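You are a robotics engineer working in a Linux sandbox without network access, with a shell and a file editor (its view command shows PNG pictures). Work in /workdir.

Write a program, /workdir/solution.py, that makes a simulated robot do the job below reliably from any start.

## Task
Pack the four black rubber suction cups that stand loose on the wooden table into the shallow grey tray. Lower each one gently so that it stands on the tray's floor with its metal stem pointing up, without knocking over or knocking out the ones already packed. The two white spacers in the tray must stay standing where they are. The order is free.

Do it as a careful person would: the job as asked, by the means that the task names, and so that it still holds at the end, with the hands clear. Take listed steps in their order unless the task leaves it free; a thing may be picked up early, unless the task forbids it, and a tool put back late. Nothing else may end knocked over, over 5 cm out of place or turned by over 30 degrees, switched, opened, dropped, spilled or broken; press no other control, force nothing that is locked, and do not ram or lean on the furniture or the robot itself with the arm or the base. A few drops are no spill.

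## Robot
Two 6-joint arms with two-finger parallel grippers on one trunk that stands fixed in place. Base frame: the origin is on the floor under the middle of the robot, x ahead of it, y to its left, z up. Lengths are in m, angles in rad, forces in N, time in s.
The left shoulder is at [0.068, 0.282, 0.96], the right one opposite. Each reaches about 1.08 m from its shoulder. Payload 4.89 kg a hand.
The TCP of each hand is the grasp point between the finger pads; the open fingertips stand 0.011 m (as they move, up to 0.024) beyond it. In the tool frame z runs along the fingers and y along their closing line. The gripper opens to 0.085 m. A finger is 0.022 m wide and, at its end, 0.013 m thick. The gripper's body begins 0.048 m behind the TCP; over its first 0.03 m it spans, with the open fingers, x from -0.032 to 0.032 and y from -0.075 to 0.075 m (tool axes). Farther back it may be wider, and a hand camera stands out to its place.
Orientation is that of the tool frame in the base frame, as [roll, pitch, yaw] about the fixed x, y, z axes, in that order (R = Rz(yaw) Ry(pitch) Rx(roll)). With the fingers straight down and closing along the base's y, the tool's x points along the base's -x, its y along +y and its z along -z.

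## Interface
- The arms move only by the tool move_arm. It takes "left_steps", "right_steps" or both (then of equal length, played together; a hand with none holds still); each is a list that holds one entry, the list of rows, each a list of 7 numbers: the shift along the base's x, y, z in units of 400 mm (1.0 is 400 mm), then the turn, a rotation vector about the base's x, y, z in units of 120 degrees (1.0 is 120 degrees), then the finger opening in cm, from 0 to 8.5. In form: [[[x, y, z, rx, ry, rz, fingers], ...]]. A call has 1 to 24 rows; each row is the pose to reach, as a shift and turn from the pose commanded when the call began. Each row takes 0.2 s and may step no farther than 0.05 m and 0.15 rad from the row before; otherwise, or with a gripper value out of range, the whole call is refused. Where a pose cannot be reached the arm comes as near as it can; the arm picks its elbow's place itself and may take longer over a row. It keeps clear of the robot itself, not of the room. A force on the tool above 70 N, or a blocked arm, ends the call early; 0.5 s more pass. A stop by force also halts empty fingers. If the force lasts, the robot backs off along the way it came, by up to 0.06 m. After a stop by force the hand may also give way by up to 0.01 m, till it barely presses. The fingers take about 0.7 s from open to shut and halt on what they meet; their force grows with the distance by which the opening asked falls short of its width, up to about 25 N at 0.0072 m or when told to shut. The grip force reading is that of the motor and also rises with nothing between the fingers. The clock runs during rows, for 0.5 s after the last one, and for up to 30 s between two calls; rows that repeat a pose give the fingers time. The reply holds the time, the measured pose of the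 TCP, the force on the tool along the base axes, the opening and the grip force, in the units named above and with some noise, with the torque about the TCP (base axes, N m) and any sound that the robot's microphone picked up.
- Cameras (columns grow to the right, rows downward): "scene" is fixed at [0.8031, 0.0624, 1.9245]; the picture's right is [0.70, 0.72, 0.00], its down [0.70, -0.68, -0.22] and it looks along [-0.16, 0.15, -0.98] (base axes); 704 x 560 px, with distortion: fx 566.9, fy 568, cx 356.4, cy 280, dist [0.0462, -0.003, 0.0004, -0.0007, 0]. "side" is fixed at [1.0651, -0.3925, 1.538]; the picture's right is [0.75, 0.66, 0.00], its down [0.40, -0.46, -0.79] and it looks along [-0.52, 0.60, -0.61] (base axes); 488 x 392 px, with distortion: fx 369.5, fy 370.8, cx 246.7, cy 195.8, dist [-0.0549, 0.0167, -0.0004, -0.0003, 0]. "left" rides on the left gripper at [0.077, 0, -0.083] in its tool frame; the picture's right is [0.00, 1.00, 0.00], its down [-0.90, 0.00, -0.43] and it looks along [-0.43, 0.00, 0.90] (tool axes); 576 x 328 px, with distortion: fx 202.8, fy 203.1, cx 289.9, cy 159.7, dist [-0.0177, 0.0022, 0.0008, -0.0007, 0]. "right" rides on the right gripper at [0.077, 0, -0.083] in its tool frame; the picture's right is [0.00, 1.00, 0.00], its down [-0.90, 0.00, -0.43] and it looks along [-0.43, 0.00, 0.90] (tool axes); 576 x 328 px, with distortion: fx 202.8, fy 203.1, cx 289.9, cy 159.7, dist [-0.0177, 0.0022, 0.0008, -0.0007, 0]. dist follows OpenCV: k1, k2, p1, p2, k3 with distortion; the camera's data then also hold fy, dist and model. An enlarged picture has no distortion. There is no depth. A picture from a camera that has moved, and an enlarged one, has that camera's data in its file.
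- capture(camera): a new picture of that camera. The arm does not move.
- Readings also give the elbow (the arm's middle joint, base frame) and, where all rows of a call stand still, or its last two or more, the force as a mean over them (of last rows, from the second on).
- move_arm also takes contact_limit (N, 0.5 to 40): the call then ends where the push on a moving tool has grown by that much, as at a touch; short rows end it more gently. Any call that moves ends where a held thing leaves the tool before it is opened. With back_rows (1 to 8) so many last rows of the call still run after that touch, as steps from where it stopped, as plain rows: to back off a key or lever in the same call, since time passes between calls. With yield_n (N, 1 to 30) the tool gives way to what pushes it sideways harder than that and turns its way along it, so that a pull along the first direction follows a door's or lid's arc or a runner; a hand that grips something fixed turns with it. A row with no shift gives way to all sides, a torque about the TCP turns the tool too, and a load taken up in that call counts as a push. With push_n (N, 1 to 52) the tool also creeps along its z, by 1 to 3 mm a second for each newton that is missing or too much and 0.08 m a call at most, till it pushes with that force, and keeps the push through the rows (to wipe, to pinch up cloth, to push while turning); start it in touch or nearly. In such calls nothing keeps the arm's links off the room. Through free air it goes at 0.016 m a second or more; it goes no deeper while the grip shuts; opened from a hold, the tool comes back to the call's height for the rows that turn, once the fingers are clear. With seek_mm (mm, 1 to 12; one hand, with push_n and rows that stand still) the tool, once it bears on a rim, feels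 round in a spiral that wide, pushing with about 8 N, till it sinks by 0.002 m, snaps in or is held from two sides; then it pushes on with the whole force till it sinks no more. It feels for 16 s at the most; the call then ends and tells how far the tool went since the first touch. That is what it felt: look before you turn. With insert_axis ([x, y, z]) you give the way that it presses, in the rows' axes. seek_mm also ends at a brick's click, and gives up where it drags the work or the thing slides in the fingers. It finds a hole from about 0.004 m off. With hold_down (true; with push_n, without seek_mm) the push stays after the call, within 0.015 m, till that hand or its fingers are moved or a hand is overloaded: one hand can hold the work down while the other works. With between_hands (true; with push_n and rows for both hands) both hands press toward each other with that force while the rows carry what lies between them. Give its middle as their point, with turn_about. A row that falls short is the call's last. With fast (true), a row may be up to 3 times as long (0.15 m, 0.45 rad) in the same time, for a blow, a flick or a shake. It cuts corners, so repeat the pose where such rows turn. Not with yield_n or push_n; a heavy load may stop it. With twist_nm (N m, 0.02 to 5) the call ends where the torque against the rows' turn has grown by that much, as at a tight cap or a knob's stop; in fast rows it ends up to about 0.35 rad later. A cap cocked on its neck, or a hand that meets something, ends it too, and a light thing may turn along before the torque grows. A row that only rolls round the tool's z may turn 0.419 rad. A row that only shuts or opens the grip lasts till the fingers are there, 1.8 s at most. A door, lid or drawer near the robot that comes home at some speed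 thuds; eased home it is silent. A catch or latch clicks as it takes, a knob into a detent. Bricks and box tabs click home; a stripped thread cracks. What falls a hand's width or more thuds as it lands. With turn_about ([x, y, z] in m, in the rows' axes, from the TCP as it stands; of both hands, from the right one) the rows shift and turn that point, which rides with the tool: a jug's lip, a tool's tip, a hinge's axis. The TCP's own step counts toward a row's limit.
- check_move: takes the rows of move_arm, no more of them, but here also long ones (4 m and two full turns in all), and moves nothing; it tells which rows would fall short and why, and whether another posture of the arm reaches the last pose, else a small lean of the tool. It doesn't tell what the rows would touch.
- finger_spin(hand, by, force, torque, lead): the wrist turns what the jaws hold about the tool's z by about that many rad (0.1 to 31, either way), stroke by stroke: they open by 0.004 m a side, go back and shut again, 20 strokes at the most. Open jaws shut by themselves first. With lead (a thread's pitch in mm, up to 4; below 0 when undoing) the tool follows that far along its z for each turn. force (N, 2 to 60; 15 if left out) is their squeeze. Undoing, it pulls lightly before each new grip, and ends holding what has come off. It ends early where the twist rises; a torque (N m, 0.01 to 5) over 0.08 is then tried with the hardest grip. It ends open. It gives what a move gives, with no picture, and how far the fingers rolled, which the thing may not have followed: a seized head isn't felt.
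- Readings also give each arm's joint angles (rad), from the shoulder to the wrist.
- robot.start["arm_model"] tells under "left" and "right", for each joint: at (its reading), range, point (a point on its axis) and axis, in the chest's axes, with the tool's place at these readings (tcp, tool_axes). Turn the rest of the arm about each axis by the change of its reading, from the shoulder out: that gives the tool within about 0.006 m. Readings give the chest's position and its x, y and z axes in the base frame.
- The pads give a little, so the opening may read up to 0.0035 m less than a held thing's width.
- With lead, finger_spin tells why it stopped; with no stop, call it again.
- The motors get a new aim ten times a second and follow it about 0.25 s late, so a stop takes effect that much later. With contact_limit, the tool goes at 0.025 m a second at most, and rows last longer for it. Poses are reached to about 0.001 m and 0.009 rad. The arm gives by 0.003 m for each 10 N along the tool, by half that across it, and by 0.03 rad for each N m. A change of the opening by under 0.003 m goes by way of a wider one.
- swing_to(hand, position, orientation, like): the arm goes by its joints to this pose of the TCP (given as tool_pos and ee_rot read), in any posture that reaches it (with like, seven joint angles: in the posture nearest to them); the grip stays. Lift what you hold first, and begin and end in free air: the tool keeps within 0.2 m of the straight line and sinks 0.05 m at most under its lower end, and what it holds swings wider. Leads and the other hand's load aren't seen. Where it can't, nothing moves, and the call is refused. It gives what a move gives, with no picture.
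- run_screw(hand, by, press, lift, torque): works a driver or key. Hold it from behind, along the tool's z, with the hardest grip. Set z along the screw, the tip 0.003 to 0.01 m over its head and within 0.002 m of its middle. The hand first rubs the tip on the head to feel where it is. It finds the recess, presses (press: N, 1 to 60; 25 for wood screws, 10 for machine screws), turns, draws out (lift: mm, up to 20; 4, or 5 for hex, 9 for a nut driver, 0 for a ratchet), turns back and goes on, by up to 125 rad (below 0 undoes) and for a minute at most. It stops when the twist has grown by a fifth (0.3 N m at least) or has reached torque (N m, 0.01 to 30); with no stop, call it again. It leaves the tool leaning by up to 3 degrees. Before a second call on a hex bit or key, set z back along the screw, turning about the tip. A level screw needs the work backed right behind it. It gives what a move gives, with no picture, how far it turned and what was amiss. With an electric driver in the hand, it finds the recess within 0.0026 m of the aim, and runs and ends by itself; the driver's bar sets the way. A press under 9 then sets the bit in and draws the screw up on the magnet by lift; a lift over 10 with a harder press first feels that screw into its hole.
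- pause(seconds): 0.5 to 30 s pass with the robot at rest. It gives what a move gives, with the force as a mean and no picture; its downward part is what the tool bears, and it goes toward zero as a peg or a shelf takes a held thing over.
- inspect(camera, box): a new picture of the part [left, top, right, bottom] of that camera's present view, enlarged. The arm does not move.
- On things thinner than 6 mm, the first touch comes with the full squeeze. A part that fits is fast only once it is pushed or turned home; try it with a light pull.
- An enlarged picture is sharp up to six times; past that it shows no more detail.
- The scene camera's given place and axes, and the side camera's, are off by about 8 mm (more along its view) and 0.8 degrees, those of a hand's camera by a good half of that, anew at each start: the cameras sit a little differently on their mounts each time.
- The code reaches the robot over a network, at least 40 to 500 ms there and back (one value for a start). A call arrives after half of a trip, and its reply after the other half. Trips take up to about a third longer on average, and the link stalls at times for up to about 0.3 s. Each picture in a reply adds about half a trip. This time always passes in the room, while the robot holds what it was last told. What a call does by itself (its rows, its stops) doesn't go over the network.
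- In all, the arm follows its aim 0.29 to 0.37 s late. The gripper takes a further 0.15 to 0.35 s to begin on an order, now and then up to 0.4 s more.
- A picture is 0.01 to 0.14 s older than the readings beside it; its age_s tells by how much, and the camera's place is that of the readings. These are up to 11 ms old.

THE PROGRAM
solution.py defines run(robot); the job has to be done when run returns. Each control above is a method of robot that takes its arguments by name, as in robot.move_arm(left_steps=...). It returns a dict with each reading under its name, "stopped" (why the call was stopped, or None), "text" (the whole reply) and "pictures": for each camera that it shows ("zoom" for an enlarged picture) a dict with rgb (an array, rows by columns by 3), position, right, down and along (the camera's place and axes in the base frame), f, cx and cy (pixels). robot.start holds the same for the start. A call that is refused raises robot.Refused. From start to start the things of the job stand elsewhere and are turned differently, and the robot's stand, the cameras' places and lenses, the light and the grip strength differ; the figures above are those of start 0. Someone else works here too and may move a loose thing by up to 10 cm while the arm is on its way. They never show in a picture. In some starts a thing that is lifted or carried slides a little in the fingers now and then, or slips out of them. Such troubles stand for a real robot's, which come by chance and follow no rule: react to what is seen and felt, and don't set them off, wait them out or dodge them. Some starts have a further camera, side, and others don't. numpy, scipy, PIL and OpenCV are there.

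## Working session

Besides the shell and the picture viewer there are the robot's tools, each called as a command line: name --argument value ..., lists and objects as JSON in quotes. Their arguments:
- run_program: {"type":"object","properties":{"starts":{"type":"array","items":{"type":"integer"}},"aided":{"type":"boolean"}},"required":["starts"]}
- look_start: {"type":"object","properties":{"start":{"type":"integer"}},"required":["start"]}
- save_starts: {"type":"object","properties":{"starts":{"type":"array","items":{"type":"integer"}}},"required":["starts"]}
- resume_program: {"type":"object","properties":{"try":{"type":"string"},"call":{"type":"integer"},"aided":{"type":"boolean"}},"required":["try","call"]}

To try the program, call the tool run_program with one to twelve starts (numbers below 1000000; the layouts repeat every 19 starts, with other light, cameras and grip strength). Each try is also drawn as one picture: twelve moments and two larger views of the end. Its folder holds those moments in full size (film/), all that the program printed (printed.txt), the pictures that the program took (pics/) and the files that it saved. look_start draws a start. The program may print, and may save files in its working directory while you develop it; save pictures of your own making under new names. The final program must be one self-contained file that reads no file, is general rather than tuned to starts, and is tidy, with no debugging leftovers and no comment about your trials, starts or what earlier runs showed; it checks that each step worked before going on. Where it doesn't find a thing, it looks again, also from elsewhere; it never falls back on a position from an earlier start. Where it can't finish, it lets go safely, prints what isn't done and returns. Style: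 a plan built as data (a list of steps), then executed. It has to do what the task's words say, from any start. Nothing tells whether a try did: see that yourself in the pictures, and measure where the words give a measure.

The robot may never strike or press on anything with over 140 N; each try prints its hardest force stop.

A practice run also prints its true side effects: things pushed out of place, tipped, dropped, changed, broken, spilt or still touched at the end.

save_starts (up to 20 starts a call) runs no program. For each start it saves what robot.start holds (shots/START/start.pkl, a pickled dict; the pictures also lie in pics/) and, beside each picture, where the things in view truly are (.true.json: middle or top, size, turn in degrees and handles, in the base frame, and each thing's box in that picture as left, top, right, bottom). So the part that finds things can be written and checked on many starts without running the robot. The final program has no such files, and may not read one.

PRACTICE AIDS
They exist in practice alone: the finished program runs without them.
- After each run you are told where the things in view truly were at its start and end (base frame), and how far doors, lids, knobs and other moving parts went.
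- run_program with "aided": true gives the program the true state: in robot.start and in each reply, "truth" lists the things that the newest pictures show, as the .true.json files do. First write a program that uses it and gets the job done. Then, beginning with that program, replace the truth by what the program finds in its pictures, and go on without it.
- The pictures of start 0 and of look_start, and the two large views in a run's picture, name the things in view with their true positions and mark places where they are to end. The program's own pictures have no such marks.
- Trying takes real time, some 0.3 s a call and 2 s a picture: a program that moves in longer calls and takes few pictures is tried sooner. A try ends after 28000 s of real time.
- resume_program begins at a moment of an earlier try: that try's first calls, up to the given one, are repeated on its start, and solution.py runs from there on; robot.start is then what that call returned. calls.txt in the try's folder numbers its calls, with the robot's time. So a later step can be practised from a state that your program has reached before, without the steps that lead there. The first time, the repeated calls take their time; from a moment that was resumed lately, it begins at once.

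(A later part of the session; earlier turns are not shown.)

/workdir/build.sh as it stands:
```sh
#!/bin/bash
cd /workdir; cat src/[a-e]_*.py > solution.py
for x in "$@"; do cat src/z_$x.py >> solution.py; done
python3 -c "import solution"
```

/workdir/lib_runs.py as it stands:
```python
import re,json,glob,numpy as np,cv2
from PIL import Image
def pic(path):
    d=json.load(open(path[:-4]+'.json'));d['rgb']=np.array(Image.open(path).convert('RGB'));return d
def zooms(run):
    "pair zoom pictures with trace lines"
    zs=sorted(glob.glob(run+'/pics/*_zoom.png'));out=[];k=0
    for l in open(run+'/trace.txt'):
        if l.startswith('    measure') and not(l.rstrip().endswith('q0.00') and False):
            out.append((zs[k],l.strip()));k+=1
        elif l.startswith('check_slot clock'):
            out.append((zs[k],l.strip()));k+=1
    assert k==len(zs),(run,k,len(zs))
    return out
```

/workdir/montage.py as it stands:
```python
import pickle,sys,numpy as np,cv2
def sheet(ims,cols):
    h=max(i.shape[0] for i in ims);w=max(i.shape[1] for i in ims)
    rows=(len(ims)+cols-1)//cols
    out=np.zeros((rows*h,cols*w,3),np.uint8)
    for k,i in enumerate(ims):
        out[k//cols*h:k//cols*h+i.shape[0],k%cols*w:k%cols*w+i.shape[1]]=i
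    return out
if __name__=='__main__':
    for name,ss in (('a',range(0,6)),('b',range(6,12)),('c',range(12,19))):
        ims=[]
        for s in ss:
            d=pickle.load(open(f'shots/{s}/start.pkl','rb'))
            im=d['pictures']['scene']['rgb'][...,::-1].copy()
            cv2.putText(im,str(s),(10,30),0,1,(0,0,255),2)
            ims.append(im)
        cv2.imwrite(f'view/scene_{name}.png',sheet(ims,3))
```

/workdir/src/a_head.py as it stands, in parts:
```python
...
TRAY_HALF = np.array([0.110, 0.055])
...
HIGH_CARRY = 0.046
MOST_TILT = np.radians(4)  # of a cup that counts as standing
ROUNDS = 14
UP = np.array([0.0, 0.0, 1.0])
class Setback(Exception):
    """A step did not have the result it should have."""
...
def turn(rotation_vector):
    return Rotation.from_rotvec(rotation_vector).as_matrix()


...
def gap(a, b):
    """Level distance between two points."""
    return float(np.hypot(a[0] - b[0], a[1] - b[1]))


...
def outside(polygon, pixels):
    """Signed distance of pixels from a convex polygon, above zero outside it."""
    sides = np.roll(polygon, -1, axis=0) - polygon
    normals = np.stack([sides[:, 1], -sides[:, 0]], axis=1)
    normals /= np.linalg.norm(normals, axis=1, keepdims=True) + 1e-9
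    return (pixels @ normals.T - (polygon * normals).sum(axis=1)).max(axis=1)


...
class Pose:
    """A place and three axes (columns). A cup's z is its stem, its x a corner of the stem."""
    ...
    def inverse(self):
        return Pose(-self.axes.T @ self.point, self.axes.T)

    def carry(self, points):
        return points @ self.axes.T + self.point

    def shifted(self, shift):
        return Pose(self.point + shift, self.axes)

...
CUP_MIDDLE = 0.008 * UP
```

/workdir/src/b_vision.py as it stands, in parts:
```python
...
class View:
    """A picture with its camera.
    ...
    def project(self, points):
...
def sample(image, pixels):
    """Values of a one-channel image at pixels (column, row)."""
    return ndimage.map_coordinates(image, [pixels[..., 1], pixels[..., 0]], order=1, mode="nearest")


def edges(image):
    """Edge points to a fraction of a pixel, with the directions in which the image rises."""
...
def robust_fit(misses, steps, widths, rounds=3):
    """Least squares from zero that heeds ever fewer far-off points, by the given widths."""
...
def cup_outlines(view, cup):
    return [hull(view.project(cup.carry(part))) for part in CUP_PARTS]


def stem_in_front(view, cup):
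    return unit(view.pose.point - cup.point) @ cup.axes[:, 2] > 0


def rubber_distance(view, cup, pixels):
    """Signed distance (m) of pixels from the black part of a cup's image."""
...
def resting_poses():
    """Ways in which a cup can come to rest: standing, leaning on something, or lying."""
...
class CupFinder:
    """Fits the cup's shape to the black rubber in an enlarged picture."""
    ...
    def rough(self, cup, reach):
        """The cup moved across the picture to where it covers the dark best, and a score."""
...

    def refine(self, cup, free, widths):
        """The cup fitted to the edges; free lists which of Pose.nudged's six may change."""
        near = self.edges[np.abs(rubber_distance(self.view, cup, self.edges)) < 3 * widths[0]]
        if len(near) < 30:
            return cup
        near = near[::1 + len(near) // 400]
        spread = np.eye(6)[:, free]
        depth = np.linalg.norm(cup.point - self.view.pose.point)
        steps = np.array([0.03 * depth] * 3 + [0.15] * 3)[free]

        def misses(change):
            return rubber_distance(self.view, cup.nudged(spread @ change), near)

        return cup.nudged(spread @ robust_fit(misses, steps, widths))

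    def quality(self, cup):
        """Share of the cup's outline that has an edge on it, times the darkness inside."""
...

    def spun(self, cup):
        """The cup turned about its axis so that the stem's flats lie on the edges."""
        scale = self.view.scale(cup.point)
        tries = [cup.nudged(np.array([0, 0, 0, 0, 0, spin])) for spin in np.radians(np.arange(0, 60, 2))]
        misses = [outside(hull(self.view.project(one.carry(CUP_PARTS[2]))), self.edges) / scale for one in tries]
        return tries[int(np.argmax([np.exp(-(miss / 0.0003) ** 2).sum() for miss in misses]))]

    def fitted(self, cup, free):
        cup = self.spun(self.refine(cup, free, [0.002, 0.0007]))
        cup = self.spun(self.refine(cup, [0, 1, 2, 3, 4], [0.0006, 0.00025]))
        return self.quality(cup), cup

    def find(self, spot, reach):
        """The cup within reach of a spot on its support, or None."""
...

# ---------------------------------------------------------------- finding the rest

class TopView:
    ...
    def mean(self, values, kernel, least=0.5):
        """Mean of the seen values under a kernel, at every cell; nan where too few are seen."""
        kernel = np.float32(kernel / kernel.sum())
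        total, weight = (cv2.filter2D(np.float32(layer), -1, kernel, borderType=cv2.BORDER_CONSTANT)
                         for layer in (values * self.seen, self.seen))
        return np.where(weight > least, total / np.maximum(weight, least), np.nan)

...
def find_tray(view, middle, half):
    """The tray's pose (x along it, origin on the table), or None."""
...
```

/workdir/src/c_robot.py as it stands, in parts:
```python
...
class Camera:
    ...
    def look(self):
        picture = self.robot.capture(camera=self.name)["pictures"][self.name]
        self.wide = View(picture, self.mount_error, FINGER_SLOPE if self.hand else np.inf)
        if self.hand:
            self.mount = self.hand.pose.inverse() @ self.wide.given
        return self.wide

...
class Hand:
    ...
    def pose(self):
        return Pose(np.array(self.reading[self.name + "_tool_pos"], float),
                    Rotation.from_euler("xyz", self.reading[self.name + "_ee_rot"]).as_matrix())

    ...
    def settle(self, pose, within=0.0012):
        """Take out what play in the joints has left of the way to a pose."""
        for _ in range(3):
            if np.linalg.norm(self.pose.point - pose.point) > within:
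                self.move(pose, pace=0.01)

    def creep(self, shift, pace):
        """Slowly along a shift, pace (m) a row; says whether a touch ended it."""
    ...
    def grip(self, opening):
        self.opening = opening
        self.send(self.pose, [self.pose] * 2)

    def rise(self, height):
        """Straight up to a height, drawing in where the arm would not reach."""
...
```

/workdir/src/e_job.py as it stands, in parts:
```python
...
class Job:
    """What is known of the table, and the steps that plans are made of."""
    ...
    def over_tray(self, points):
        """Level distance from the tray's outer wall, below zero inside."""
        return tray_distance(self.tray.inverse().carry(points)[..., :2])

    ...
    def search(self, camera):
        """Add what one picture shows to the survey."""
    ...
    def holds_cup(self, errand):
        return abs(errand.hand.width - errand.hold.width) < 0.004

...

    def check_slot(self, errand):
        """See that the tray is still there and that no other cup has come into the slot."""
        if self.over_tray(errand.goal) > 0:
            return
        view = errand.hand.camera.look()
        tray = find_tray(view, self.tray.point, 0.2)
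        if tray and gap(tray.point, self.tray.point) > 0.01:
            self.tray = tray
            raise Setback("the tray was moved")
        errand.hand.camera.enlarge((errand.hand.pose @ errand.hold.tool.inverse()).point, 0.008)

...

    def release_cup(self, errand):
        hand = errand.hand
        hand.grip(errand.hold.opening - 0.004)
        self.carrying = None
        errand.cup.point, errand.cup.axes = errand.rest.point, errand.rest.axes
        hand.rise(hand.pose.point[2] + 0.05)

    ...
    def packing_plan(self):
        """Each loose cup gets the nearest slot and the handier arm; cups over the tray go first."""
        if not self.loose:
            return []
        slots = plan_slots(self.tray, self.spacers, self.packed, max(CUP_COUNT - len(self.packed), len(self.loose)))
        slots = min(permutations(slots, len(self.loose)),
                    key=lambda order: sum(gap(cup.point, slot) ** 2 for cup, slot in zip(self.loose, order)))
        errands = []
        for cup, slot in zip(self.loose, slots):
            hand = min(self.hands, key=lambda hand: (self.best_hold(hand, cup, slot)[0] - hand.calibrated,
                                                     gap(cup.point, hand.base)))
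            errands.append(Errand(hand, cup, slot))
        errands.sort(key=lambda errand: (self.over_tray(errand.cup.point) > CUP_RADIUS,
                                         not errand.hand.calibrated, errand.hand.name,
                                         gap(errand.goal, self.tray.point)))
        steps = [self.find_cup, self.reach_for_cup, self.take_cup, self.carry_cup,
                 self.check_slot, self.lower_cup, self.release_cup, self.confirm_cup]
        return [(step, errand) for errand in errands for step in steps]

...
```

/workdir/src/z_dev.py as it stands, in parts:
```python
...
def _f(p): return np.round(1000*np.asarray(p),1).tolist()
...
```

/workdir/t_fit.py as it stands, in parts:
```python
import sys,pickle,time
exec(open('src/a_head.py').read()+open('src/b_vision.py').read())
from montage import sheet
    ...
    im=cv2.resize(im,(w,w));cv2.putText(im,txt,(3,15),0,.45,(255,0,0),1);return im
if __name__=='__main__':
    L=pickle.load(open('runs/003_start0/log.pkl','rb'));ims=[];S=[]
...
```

View /workdir/view/amb.png

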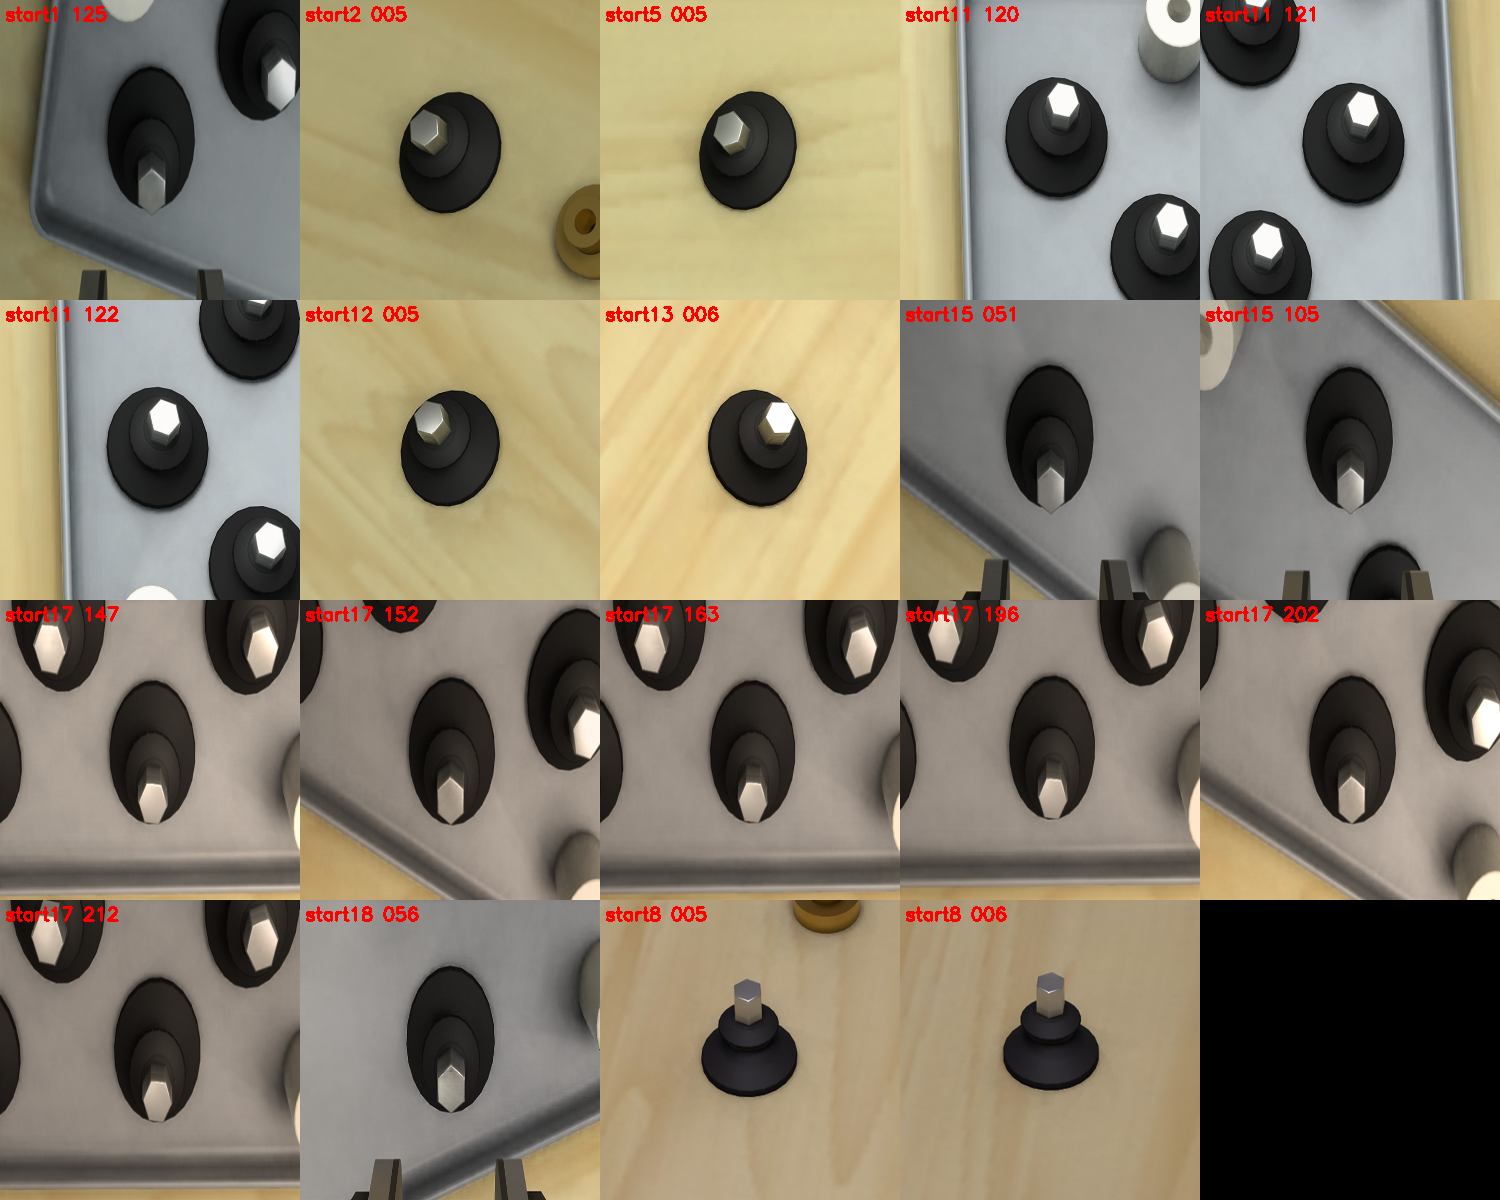

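View /workdir/view/held.png

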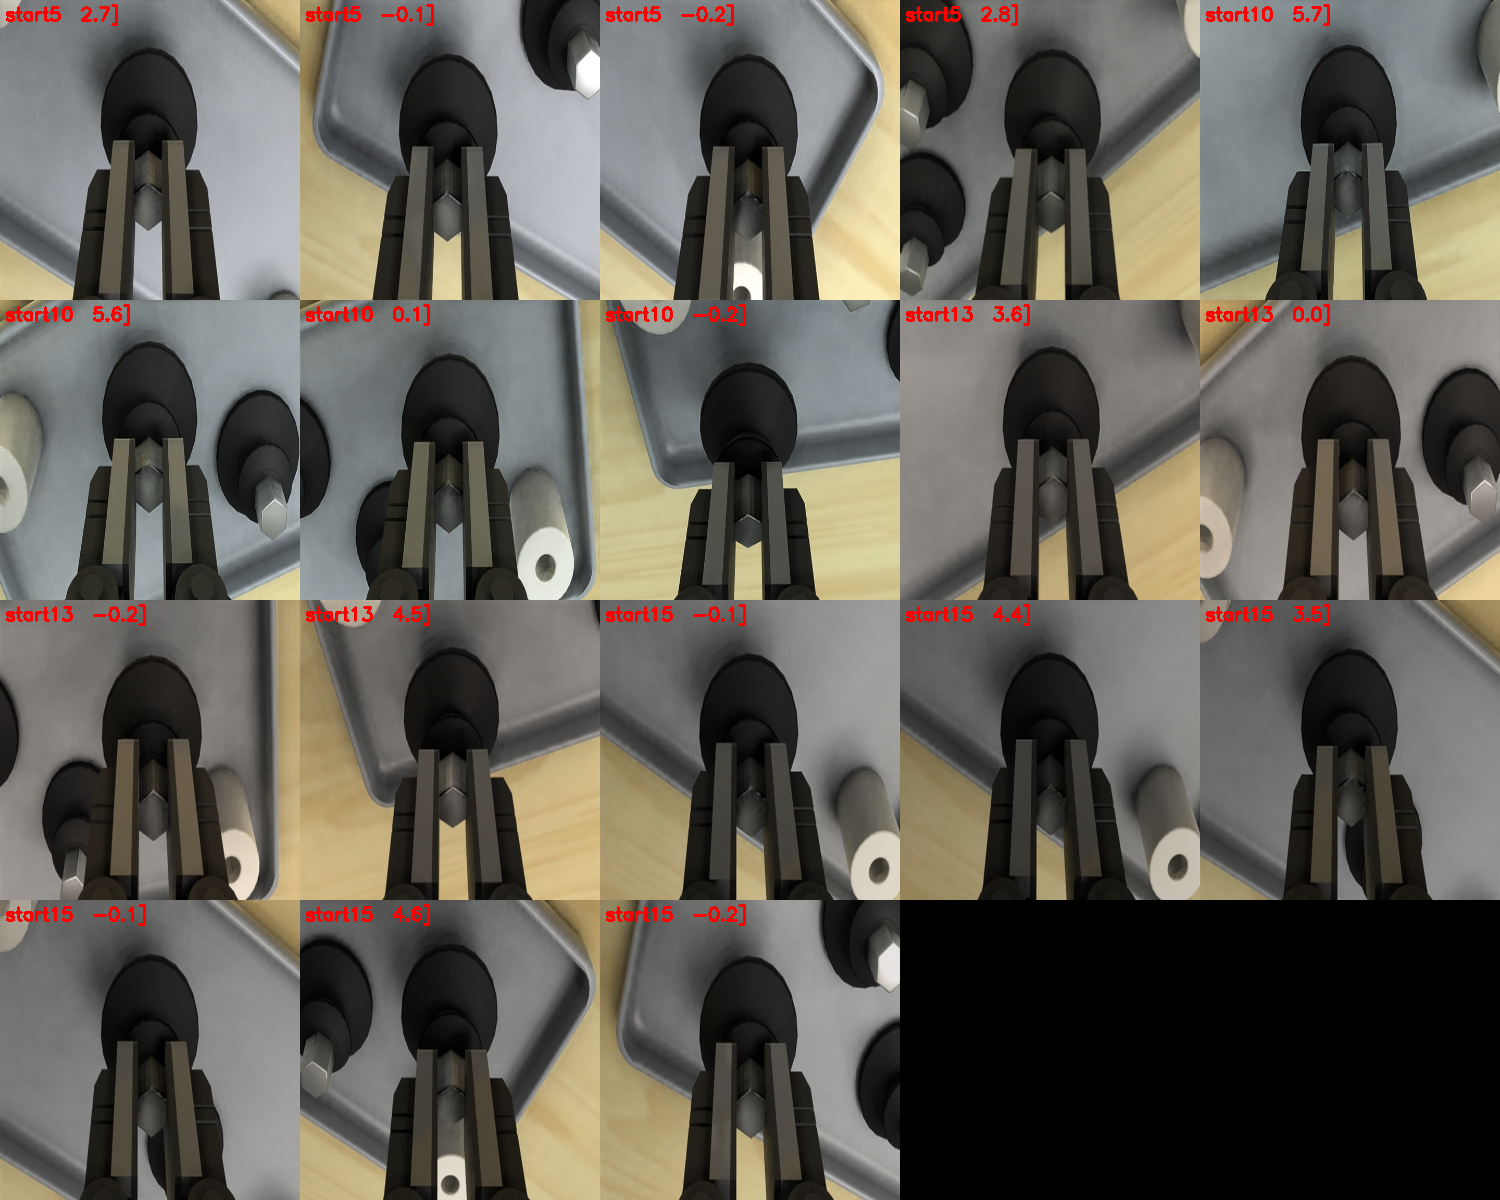

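```bash
cd /workdir && nproc && cat > t_reg.py <<'EOF'
import sys,pickle,re,glob,time,importlib,os
os.environ['OMP_NUM_THREADS']='1';os.environ['OPENBLAS_NUM_THREADS']='1'
import numpy as np,cv2
from multiprocessing import Pool
from lib_runs import pic
cv2.setNumThreads(1)
ns={}
exec(open('src/a_head.py').read()+open('src/b_vision.py').read(),ns)
globals().update({k:v for k,v in ns.items() if not k.startswith('__')})
def cases(run):
    zs=sorted(glob.glob(run+'/pics/*_zoom.png'));k=0;mount={};out=[]
    for l in open(run+'/trace.txt'):
        if l.startswith('calibrate clock'):
            h=re.search(r'cpu [\d.]+ (\w+)',l).group(1);mount[h]=np.array(eval(l.split('mount')[1]))/1000
        m=re.match(r'    measure (\w+) (\[.*?\]) -> (None|\[.*?\])',l)
        if m:
            if k>=len(zs): return []
            out.append((zs[k],m.group(1),np.array(eval(m.group(2)))/1000,mount.get(m.group(1),np.zeros(6)),l.strip()));k+=1
        elif l.startswith('check_slot clock'): k+=1
    return out if k==len(zs) else []
def one(c):
    p,cam,spot,mount,l=c
    v=View(pic(p),mount);F=CupFinder(v);t=time.process_time()
    cup=F.find(spot,0.02 if cam in('scene','side') else 0.012)
    return c,cup and (cup.point,cup.axes),(F.quality(cup) if cup else 0),time.process_time()-t
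if __name__=='__main__':
    cs=[c for r in sorted(sum([glob.glob(a) for a in sys.argv[1:]],[])) for c in cases(r)]
    print(len(cs))
    with Pool(4) as P: res=P.map(one,cs)
    qs=[]
    for (p,cam,spot,mount,l),cup,q,t in res:
        cup=cup and Pose(*cup)
        if not cup or cup.tilt>np.radians(2.5) or q<0.78: print(p,cam,cup and np.round(1000*cup.point,1),cup and round(np.degrees(cup.tilt),1),round(q,2),'| was',l.split('->')[1])
        if cup: qs.append(q)
    print(np.percentile(qs,[0,1,5,25,50]),np.mean([r[3] for r in res]))
EOF
time python3 t_reg.py 'runs/00[56]*'
```

```text
2
701
runs/005_start1/pics/125_zoom.png right [ 818.7 -198.5  925. ] 132.1 0.84 | was  [818.7, -198.5, 925.1] t132.1 y6 q0.84
runs/005_start2/pics/005_zoom.png scene [ 786.7 -604.   936.6] 128.7 0.89 | was  [786.7, -604.0, 936.6] t128.7 y30 q0.89
runs/005_start3/pics/035_zoom.png left None None 0 | was  None q0.00
runs/005_start4/pics/058_zoom.png left None None 0 | was  None q0.00
runs/005_start5/pics/005_zoom.png scene [ 702.8 -480.1  903.7] 137.1 0.89 | was  [702.8, -480.1, 903.7] t137.1 y53 q0.89
runs/006_start11/pics/120_zoom.png scene [732.5 291.6 940.3] 133.7 0.87 | was  [732.5, 291.6, 940.3] t133.7 y2 q0.87
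runs/006_start11/pics/121_zoom.png scene [768.4 252.4 944.9] 134.9 0.86 | was  [768.4, 252.4, 944.9] t134.9 y58 q0.86
runs/006_start11/pics/122_zoom.png scene [732.6 212.5 945. ] 140.1 0.87 | was  [732.6, 212.5, 945.0] t140.1 y35 q0.87
runs/006_start12/pics/005_zoom.png scene [ 752.  -148.3  926.9] 127.1 0.86 | was  [752.0, -148.3, 926.9] t127.1 y47 q0.86
runs/006_start12/pics/033_zoom.png left None None 0 | was  None q0.00
runs/006_start13/pics/006_zoom.png scene [886.7 444.  924.2] 125.9 0.88 | was  [886.7, 444.0, 924.2] t125.9 y6 q0.88
runs/006_start15/pics/051_zoom.png right [715.8 -78.6 924.7] 132.3 0.83 | was  [715.8, -78.6, 924.7] t132.3 y54 q0.83
runs/006_start15/pics/105_zoom.png right [ 680.  -117.5  924.8] 133.1 0.85 | was  [680.0, -117.5, 924.8] t133.1 y52 q0.85
runs/006_start17/pics/147_zoom.png right [817.9 -81.4 925.1] 132.6 0.84 | was  [817.9, -81.4, 925.2] t132.6 y15 q0.84
runs/006_start17/pics/152_zoom.png right [817.5 -82.1 925.5] 136.8 0.88 | was  [817.5, -82.1, 925.6] t136.8 y49 q0.88
runs/006_start17/pics/163_zoom.png right [817.9 -81.2 925.1] 133.0 0.86 | was  [817.9, -81.2, 925.2] t133.0 y37 q0.85
runs/006_start17/pics/196_zoom.png right [818.8 -79.3 925. ] 133.2 0.86 | was  [818.8, -79.3, 925.1] t133.2 y14 q0.86
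runs/006_start17/pics/202_zoom.png right [818.4 -79.7 925.1] 136.8 0.88 | was  [818.4, -79.7, 925.2] t136.8 y59 q0.88
runs/006_start17/pics/212_zoom.png right [818.7 -78.8 924.8] 132.8 0.85 | was  [818.7, -78.8, 924.9] t132.8 y13 q0.85
runs/006_start18/pics/056_zoom.png left [767.8 192.3 925.7] 136.7 0.88 | was  [767.7, 192.3, 925.6] t136.7 y13 q0.88
runs/006_start18/pics/095_zoom.png left None None 0 | was  None q0.00
runs/006_start8/pics/005_zoom.png scene [ 747.  -351.2  926.6] 77.6 0.81 | was  [747.0, -351.2, 926.6] t77.6 y15 q0.81
runs/006_start8/pics/006_zoom.png scene [ 729.2 -516.2  942.9] 68.1 0.75 | was  [729.2, -516.2, 942.9] t68.1 y24 q0.75
runs/006_start8/pics/008_zoom.png scene None None 0 | was  None q0.19
[0.7480972  0.84774215 0.86883318 0.90741645 0.93916262] 0.3073440047047076
real	2m17.690s
user	4m20.587s
sys	0m8.723s
```

```bash
cd /workdir && cat > t_ov.py <<'EOF'
from t_reg import *
from montage import sheet
def overlay(F,cup,size=500,label=''):
    im=F.view.rgb.astype(np.uint8)[...,::-1].copy();k=size/max(im.shape[:2])
    im=cv2.resize(im,None,fx=k,fy=k,interpolation=cv2.INTER_CUBIC)
    for p in F.edges: cv2.circle(im,tuple(np.int32((p+.5)*k-.5)),0,(0,255,0),-1)
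    if cup:
        for o in cup_outlines(F.view,cup): cv2.polylines(im,[np.int32(16*((o+.5)*k-.5))],True,(0,0,255),1,shift=4)
    cv2.putText(im,label,(5,20),0,.6,(255,0,0),2)
    return im
if __name__=='__main__':
    want=sys.argv[1:];ims=[]
    for w in want:
        run=glob.glob('runs/*'+w.split(':')[0])[0]
        c=[c for c in cases(run) if w.split(':')[1]+'_zoom' in c[0]][0]
        F=CupFinder(View(pic(c[0]),c[3]))
        s,g=F.rough(Pose(c[2],np.eye(3)),0.02)
        q,cup=F.fitted(g,[0,1,2])
        ims+= [overlay(F,g,370,'rough %.2f'%s),overlay(F,cup,370,'q%.2f t%.1f'%(q,np.degrees(cup.tilt)))]
    cv2.imwrite('view/ov.png',sheet(ims,4))
EOF
python3 t_ov.py 006_start8:005 006_start8:006 006_start8:008 006_start17:147 005_start2:005 006_start11:120 006_start15:051 005_start1:125; head -12 runs/006_start8/trace.txt | cut -c1-250
```

```text
    measure scene [738.0, -304.2, 960.1] -> [747.0, -351.2, 926.6] t77.6 y15 q0.81
    measure scene [724.0, -484.2, 960.1] -> [729.2, -516.2, 942.9] t68.1 y24 q0.75
    measure scene [828.0, 251.8, 960.1] -> [838.6, 232.6, 936.3] t2.1 y48 q0.99
    measure scene [356.0, 259.8, 960.1] -> None q0.19
    measure scene [588.0, 139.8, 960.1] -> [589.4, 117.3, 936.4] t2.3 y36 q0.96
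survey clock 5.5 cpu 9.1 level 0.9364 tray [745.7, -104.8, 936.4] 89.9 spacers [] loose [[740.2, -317.2], [726.8, -500.8], [838.3, 233.1], [589.4, 117.8]] packed 0
    measure right [585.4, 89.8, 936.4] -> [587.3, 90.2, 921.2] t0.7 y34 q0.98
    measure right [587.3, 88.2, 936.4] -> [591.5, 88.0, 921.6] t0.9 y32 q0.95
    measure right [583.5, 84.0, 936.4] -> [583.0, 88.9, 921.6] t0.8 y32 q0.93
feel_level clock 47.6 cpu 0.1 right [673.4, 88.5, 1012.0] w7.0 F[0.2, 0.5, 0.2] level 0.9201 tray [745.7, -104.8, 920.1] 89.9 spacers [] loose [[740.2, -317.2], [726.8, -500.8], [838.3, 233.1], [583.0, 88.9]] packed 0
calibrate clock 47.6 cpu 2.5 right [673.4, 88.5, 1012.0] w7.0 F[0.2, 0.5, 0.2] mount [-3.6, -4.7, -1.1, 2.4, -2.5, -1.4]
inspect_tray clock 50.6 cpu 3.3 level 0.9201 tray [749.5, -149.6, 920.1] 89.8 spacers [[774.5, -64.6], [723.5, -234.6]] loose [[740.2, -317.2], [726.8, -500.8], [838.3, 233.1], [586.7, 83.4]] packed 0
```

View /workdir/view/ov.png

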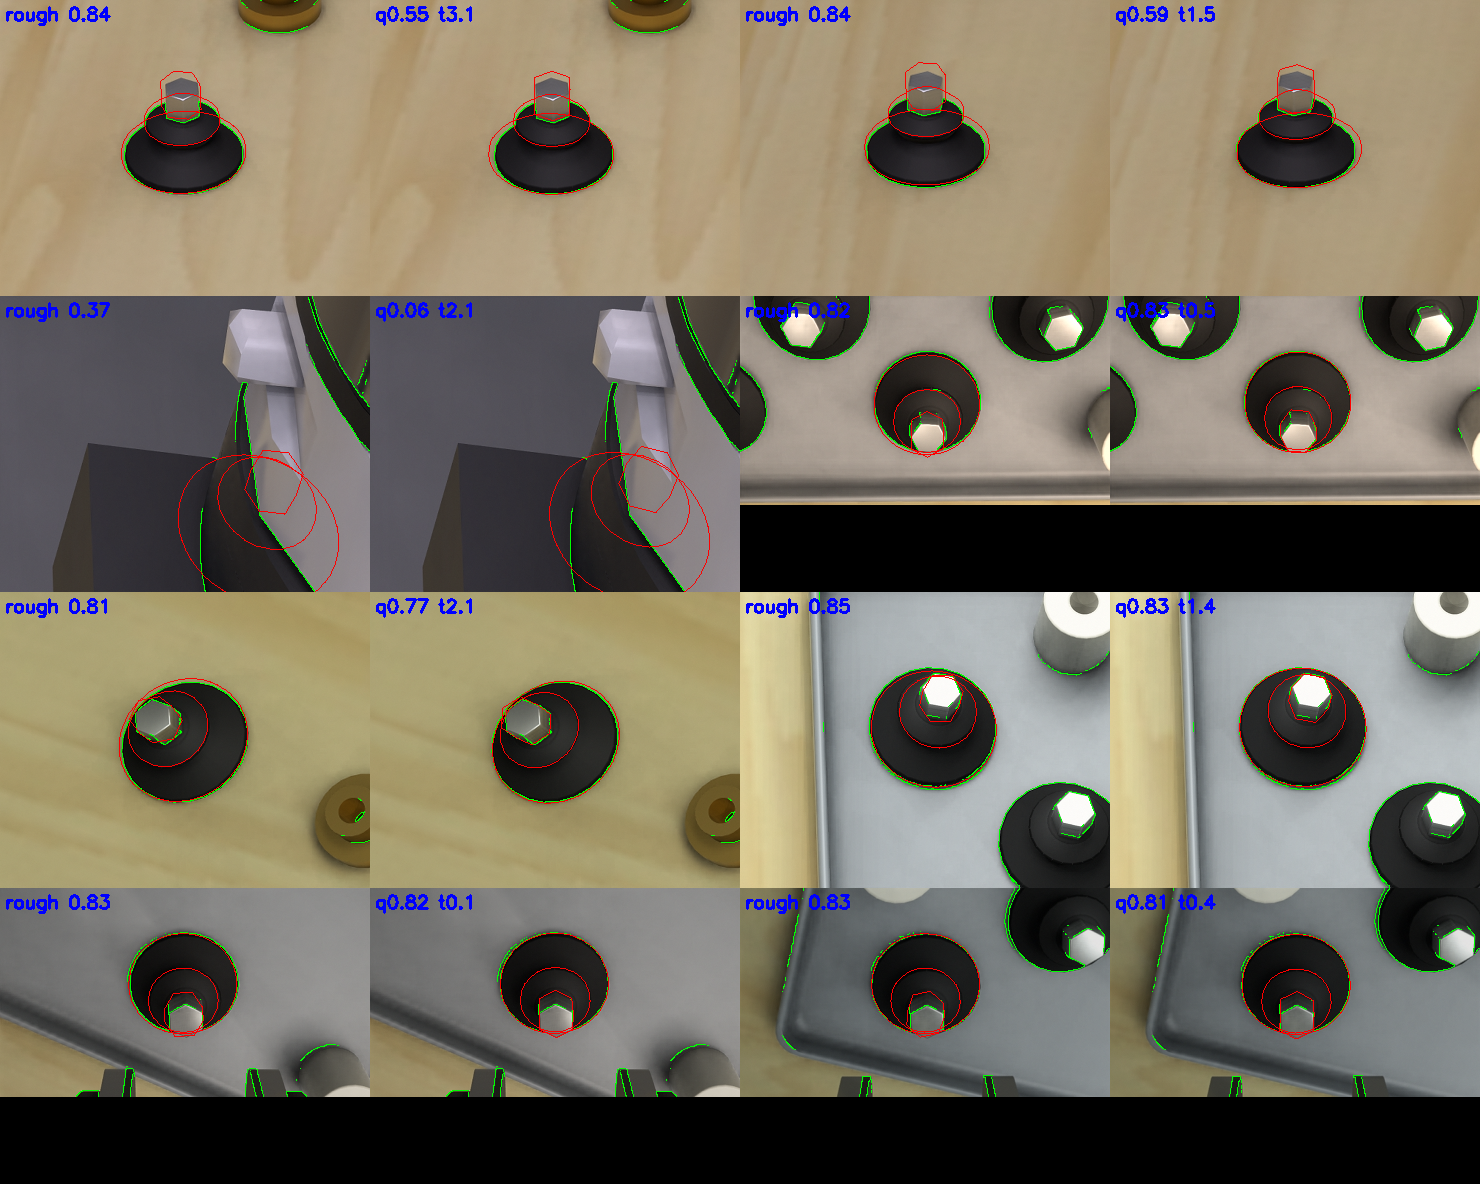

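```bash
cd /workdir && python3 - <<'EOF'
s=open('src/b_vision.py').read()
a=s.index('    def refine(self');b=s.index('    def spun(self')
s=s[:a]+'''    def refine(self, cup, may_tilt, widths):
        """The cup fitted to the edges: moved across and along the line of sight, and tilted."""
        near = self.edges[np.abs(rubber_distance(self.view, cup, self.edges)) < 3 * widths[0]]
        if len(near) < 30:
            return cup
        near = near[::1 + len(near) // 400]
        ways = np.column_stack([0.003 * self.view.pose.axes[:, :2], 0.04 * (cup.point - self.view.pose.point)])

        def changed(change):
            return Pose(cup.point + ways @ change[:3], cup.axes @ turn([*change[3:] * may_tilt, 0]))

        return changed(robust_fit(lambda change: rubber_distance(self.view, changed(change), near),
                                  np.array([1, 1, 1, 0.15, 0.15]), widths))

    def quality(self, cup):
        """Share of the cup's outline that has an edge on it, less for wrong shades inside."""
        scale = self.view.scale(cup.point)
        steps = np.linspace(-0.026, 0.026, 105) * scale
        pixels = self.view.project(cup.carry(CUP_MIDDLE)) + np.stack(np.meshgrid(steps, steps), axis=-1).reshape(-1, 2)
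        skirt, bellows, stem = (outside(outline, pixels) / scale for outline in cup_outlines(self.view, cup))
        rubber = np.minimum(skirt, bellows)
        open_to_view = stem > (0.0007 if stem_in_front(self.view, cup) else -np.inf)
        outline, inside = pixels[(np.abs(rubber) < 0.0001) & open_to_view], pixels[(rubber < -0.001) & open_to_view]
        if not len(outline) or not len(inside) or not len(self.edges):
            return 0.0
        on_edge = np.mean(cKDTree(self.edges).query(outline)[0] < 0.0004 * scale + 0.5)
        metal = 1 - sample(self.dark, pixels[~open_to_view]).mean() if not open_to_view.all() else 1
        return float(on_edge * sample(self.dark, inside).mean() ** 3 * min(0.7 + 2 * metal, 1))

'''+s[b:]
a=s.index('    def fitted(self');b=s.index('# ---------------------------------------------------------------- finding the rest')
s=s[:a]+'''    def fitted(self, cup, may_tilt):
        cup = self.spun(self.refine(cup, may_tilt, [0.002, 0.0007]))
        cup = self.spun(self.refine(cup, True, [0.0006, 0.00025]))
        return self.quality(cup), cup

    def find(self, spot, reach):
        """The cup within reach of a spot on its support, or None."""
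        standing, *others = [self.rough(pose.shifted(spot), reach) for pose in resting_poses()]
        others.sort(key=lambda pair: -pair[0])
        best, cup = self.fitted(standing[1], False)
        for score, guess in others[:5]:
            if best < 0.85 and score > 0.3:
                best, cup = max((best, cup), self.fitted(guess, True), key=lambda pair: pair[0])
        return cup if best > 0.62 else None


'''+s[b:]
open('src/b_vision.py','w').write(s)
EOF
sed -i 's/F.fitted(g,\[0,1,2\])/F.fitted(g,False)/' t_ov.py; time python3 t_reg.py 'runs/00[56]*'
```

```text
701
runs/005_start3/pics/035_zoom.png left None None 0 | was  None q0.00
runs/005_start4/pics/058_zoom.png left None None 0 | was  None q0.00
runs/006_start12/pics/033_zoom.png left None None 0 | was  None q0.00
runs/006_start18/pics/095_zoom.png left None None 0 | was  None q0.00
runs/006_start8/pics/008_zoom.png scene None None 0 | was  None q0.19
[0.88334245 0.90212143 0.9392556  0.99997184 1.        ] 0.32434031198716123
real	2m25.572s
user	4m36.832s
sys	0m8.225s
```

```bash
cd /workdir && ls shots/0 shots/0/pics; head -c 1500 shots/0/pics/000_scene.true.json; echo; cat explib.py | head -60; cat runs/003*/printed.txt | head -40 | cut -c1-300
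```

```text
shots/0:
pics
start.pkl

shots/0/pics:
000_left.json
000_left.png
000_left.true.json
000_right.json
000_right.png
000_right.true.json
000_scene.json
000_scene.png
000_scene.true.json
000_side.json
000_side.png
000_side.true.json
{"time_s": 0.0, "things": [{"name": "spare suction cup", "centre": [0.603, 0.133, 0.934], "size": [0.038, 0.038, 0.028], "yaw": 164.0, "tilt": 0, "foot_top_z": [0.92, 0.948], "box": [299, 287, 320, 309]}, {"name": "seal tray", "top": [0.75, 0.155, 0.924], "size": [0.214, 0.104], "yaw": -90.0}, {"name": "spare suction cup", "centre": [0.824, 0.529, 0.934], "size": [0.038, 0.038, 0.028], "yaw": -90.0, "tilt": 0, "foot_top_z": [0.92, 0.948], "box": [541, 223, 563, 243]}, {"name": "spare suction cup", "centre": [0.758, -0.104, 0.934], "size": [0.038, 0.038, 0.028], "yaw": 179.0, "tilt": 0, "foot_top_z": [0.92, 0.948], "box": [259, 451, 281, 475]}, {"name": "spare suction cup", "centre": [0.666, -0.121, 0.934], "size": [0.038, 0.038, 0.028], "yaw": 28.0, "tilt": 0, "foot_top_z": [0.92, 0.948], "box": [214, 417, 237, 441]}, {"name": "white nylon spacer", "centre": [0.775, 0.24, 0.936], "size": [0.024, 0.024, 0.025], "yaw": -90.0, "tilt": 0, "foot_top_z": [0.924, 0.949], "box": [415, 315, 430, 331]}, {"name": "white nylon spacer", "centre": [0.725, 0.07, 0.936], "size": [0.024, 0.024, 0.025], "yaw": -90.0, "tilt": 0, "foot_top_z": [0.924, 0.949], "box": [324, 365, 339, 381]}, {"name": "grey seal tray", "centre": [0.75, 0.155, 0.927], "size": [0.22, 0.11, 0.014], "yaw": -90.0, "tilt": 0, "foot_top_z": [0.92, 0.934], "box": [311, 284, 442, 416]}, {"name": "brass thumb nut", "centre": [0.73, -0.165, 0.928], "size": [0.028, 0.028, 0.016], "yaw": -90.0, "tilt": 0, "foot_top_z": [0.92, 0.
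import numpy as np, pickle
from scipy.spatial.transform import Rotation as Rot
def proj(c,P):
    d=np.asarray(P)-c['position']; x,y=d@c['right']/(d@c['along']),d@c['down']/(d@c['along'])
    return c['cx']+c['f']*x,c['cy']+c['f']*y
def att(yaw,tilt=0):
    return Rot.from_euler('z',yaw)*Rot.from_euler('y',np.pi-tilt)
class X:
    def __init__(s,robot):
        s.robot=robot;s.r=robot.start;s.log=[];s.op={'left':8.5,'right':8.5};s.truth=robot.start.get('truth')
    def pose(s,h): return np.array(s.r[h+'_tool_pos']),Rot.from_euler('xyz',s.r[h+'_ee_rot'])
    def say(s,h,tag):
        r=s.r;print(tag,r['clock'],r[h+'_tool_pos'],r[h+'_ee_rot'],'F',r[h+'_contact_force'],'op',r[h+'_opening'],r[h+'_grasp_force'],r['stopped'],[k for k in r if not k.startswith(('left','right','chest','clock','text','pictures','stopped','truth'))],
          [l for l in r['text'].split('\n') if not l.startswith(('left','right','chest','clock'))])
    def go(s,h,p=None,R=None,op=None,step=.035,tag='go',hold=2,**kw):
        p0,R0=s.pose(h); p=p0 if p is None else np.array(p); R=R0 if R is None else R
        if op is not None: s.op[h]=op
        d=p-p0; w=(R*R0.inv()).as_rotvec()
        n=max(1,int(np.ceil(1.5*max(np.linalg.norm(d)/step,np.linalg.norm(w)/.13))))
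        t=np.arange(1,n+1)/n; t=t*t*(3-2*t)
        if kw: 
            n=max(1,int(np.ceil(np.linalg.norm(d)/step)));t=np.arange(1,n+1)/n
        t=list(t)+[1]*hold; t0=0
        for i in range(0,len(t),24):
            s.r=s.robot.move_arm(**{h+'_steps':[[[*(d*(k-t0)/.4),*(w*(k-t0)/np.radians(120)),s.op[h]] for k in t[i:i+24]]]},**kw)
            t0=t[i:i+24][-1]
            if s.r['stopped']: break
        s.say(h,tag); return s.r
    def grip(s,h,op):
        s.op[h]=op; s.r=s.robot.move_arm(**{h+'_steps':[[[0,0,0,0,0,0,op]]*2]}); s.say(h,'grip')
    def cam(s,h):
        p,R=s.pose(h);M=R.as_matrix();c=dict(s.robot.start['pictures'][h])
        c.update(position=p+M@[.077,0,-.083],right=M[:,1],down=M@[-.903,0,-.43],along=M@[-.43,0,.903]);return c
    def zoom(s,h,P,tag,half=.03):
        c=s.cam(h);u,v=proj(c,P);k=c['f']*half/((P-c['position'])@c['along'])
        r=s.robot.inspect(camera=h,box=[int(max(0,u-k)),int(max(0,v-k)),int(min(576,u+k)),int(min(328,v+k))])
        s.log.append(dict(tag=tag,hand=h,P=P,r=r,last=s.r)); return r
    def cap(s,c,tag):
        r=s.robot.capture(camera=c); s.log.append(dict(tag=tag,hand=c,r=r,last=s.r)); return r
    def save(s): pickle.dump(s.log,open('log.pkl','wb'))
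park 5.3 [0.419, -0.5491, 1.1991] [3.142, 0.0, -3.141] F [0.4, -0.2, -0.1] op 0.0854 0.0 None [] []
go 9.2 [0.7289, 0.1567, 1.0189] [-3.141, -0.001, -3.141] F [0.6, 0.1, 0.7] op 0.0092 0.0 None [] []
grip 10.6 [0.7288, 0.1568, 1.019] [-3.141, -0.001, -3.141] F [-0.2, 0.0, 1.4] op 0.0092 0.2 None [] []
go 12.6 [0.7325, 0.1523, 0.9567] [-3.141, -0.001, -3.141] F [-0.2, -0.4, -0.5] op 0.0092 0.1 None [] []
touch 16.6 [0.7298, 0.1534, 0.9482] [-3.141, -0.001, -3.141] F [-0.1, -0.4, 1.3] op 0.0092 0.0 stopped in row 15 (left hand): the force on the tool changed by as much as was asked; the commanded pose now lies on the row's line, as far along as the tool got [] ["stopped in row 15 (left hand): the for
pause 18.5 [0.7299, 0.1534, 0.9482] [-3.141, -0.001, -3.141] F [0.3, -0.1, 0.7] op 0.0092 0.0 None [] []
clock: 18.5
left_tool_pos: [0.7299, 0.1534, 0.9482]
left_ee_rot: [-3.141, -0.001, -3.141]
left_contact_force: [0.3, -0.1, 0.7]
left_mean force: [0.01, 0.18, 0.26]
left_ft_torque: [0.01, -0.01, 0.0]
left_opening: 0.0092
left_grasp_force: 0.0
left_joint angles: [0.192, 0.59, 0.0, 1.3, 1.888, 1.571, 0.192]
left_elbow: [0.2915, 0.3677, 1.3111]
right_tool_pos: [0.419, -0.549, 1.1992]
right_ee_rot: [3.142, 0.0, -3.141]
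right_contact_force: [0.0, 0.2, -0.2]
right_mean force: [0.05, 0.12, -0.05]
right_ft_torque: [0.0, 0.0, 0.0]
right_opening: 0.0854
right_grasp_force: 0.1
right_joint angles: [-0.705, -0.305, 0.0, 1.681, 1.377, 1.571, -0.705]
right_elbow: [-0.0298, -0.3312, 1.366]
chest position: [-0.0, 0.0001, 0.96]
chest axes: [[1.0, 0.0, 0.0], [0.0, 1.0, 0.0], [0.0, 0.0, 1.0]]
go 21.0 [0.7306, 0.1565, 1.0502] [-3.141, -0.001, -3.141] F [-0.7, 1.0, -0.4] op 0.0092 0.1 None [] []
CUP [0.603 0.133 0.92 ] 0.6141807551527481 [-27.85847247 -46.           0.        ]
go 25.4 [0.5918, 0.1588, 1.0203] [-3.138, 0.302, 1.956] F [-0.5, 0.4, 0.9] op 0.035 0.1 None [] []
go 30.9 [0.5788, 0.1261, 1.02] [-3.142, 0.297, -2.932] F [-0.3, 0.6, -0.4] op 0.035 0.2 None [] []
go 34.7 [0.6021, 0.1333, 1.0737] [3.14, 0.005, 2.66] F [0.1, 0.9, -1.1] op 0.035 0.0 None [] []
go 38.1 [0.5552, 0.1567, 1.0214] [3.14, 0.548, 2.655] F [0.3, 0.8, 0.7] op 0.035 0.0 None [] []
go 42.0 [0.604, 0.1325, 1.0028] [3.14, 0.003, 2.152] F [-0.1, 0.8, 0.6] op 0.035 0.1 None [] []
go 46.4 [0.6038, 0.1345, 1.0036] [3.139, -0.001, -3.131] F [0.0, 0.3, 0.8] op 0.035 0.0 None [] []
go 50.5 [0.6035, 0.132, 1.0537] [-3.136, 0.0, 2.342] F [0.6, -0.9, -0.8] op 0.035 0.0 None [] []
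go 53.8 [0.6036, 0.1348, 0.9935] [3.139, 0.0, 2.342] F [-0.1, 0.0, 0.1] op 0.035 0.1 None [] []
go 56.6 [0.601, 0.1317, 0.9631] [3.139, 0.0, 2.342] F [0.0, 0.3, -0.2] op 0.035 0.1 None [] []
grip 59.4 [0.601, 0.1317, 0.9632] [3.138, 0.0, 2.334] F [0.6, -0.4, -0.7] op 0.0001 19.1 None [] []
lift 62.4 [0.6027, 0.1324, 1.0124] [-3.136, 0.0, 2.342] F [-0.9, 1.1, -1.0] op 0.0001 19.4 None [] []
```

```bash
cd /workdir && python3 - <<'EOF'
s=open('src/e_job.py').read()
a=s.index('    def check_slot(self');b=s.index('    def release_cup(self')
s=s[:a]+'''    def check_tray(self, errand):
        """See that the tray is still where the cup is about to be lowered."""
        if self.over_tray(errand.goal) < 0:
            tray = find_tray(errand.hand.camera.look(), self.tray.point, 0.2)
            if tray and gap(tray.point, self.tray.point) > 0.01:
                self.tray = tray
                raise Setback("the tray was moved")

    def lower_cup(self, errand):
        """Down until the cup is felt to stand, which is early if it has slid in the fingers."""
        hand = errand.hand
        tool = errand.rest @ errand.hold.tool
        near = tool.shifted(MOST_SLIDE * UP)
        if hand.creep(near.point - hand.pose.point, 0.002):
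            raise Setback("the cup met something on its way down")
        hand.settle(near, 0.002)
        touched = hand.creep(tool.point - 0.004 * UP - hand.pose.point, 0.0007)
        if not self.holds_cup(errand):
            raise Setback("the cup slipped out of the fingers")
        if not touched:
            raise Setback("the cup was not felt to stand")

'''+s[b:]
s=s.replace('self.check_slot','self.check_tray')
open('src/e_job.py','w').write(s)
s=open('src/a_head.py').read()
s=s.replace("MOST_TILT =","MOST_SLIDE = 0.010  # of a cup that is still between the fingers\nMOST_TILT =")
open('src/a_head.py','w').write(s)
s=open('src/z_dev.py').read().replace('check_slot','check_tray')
open('src/z_dev.py','w').write(s)
EOF
cat > src/z_drop.py <<'EOF'

# ---- forced drops (practice only)
ROUNDS=30
_rng=np.random.default_rng()
_drops=[0]
DROPS=8
_carry=Job.carry_cup
def _truth(job,hand,tag):
    r=hand.robot.capture(camera=hand.name)
    t=r.get('truth') or []
    t=t.get('things',t) if isinstance(t,dict) else t
    p=hand.pose.point
    print('DROP',tag,[(_f(x['centre']),x['tilt'],x['foot_top_z']) for x in t if 'cup' in x['name'] and gap(x['centre'],p)<0.07 and (x['tilt']>0 or gap(x['centre'],p)<0.03)],[x['tilt'] for x in t if 'spacer' in x['name']])
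def _c(self,e):
    hand=e.hand;tool=e.hold.tool
    if _drops[0]<DROPS and self.over_tray(e.goal)<0:
        _drops[0]+=1
        d=_rng.uniform(-0.018,0.015)
        loc=self.tray.inverse().carry(e.goal)
        loc[1]=np.sign(loc[1])*(TRAY_HALF[1]+d)
        goal,rest=e.goal,e.rest
        e.goal=self.tray.carry(loc)
        _carry(self,e)
        hand.grip(0.03);hand.rise(hand.pose.point[2]+0.04)
        _truth(self,hand,'d=%.0f'%(1000*d))
        hand.grip(0)
        raise Setback('forced')
    _carry(self,e)
_c.__name__='carry_cup';Job.carry_cup=_c
EOF
./build.sh dev drop
```

```text
(no output)
```

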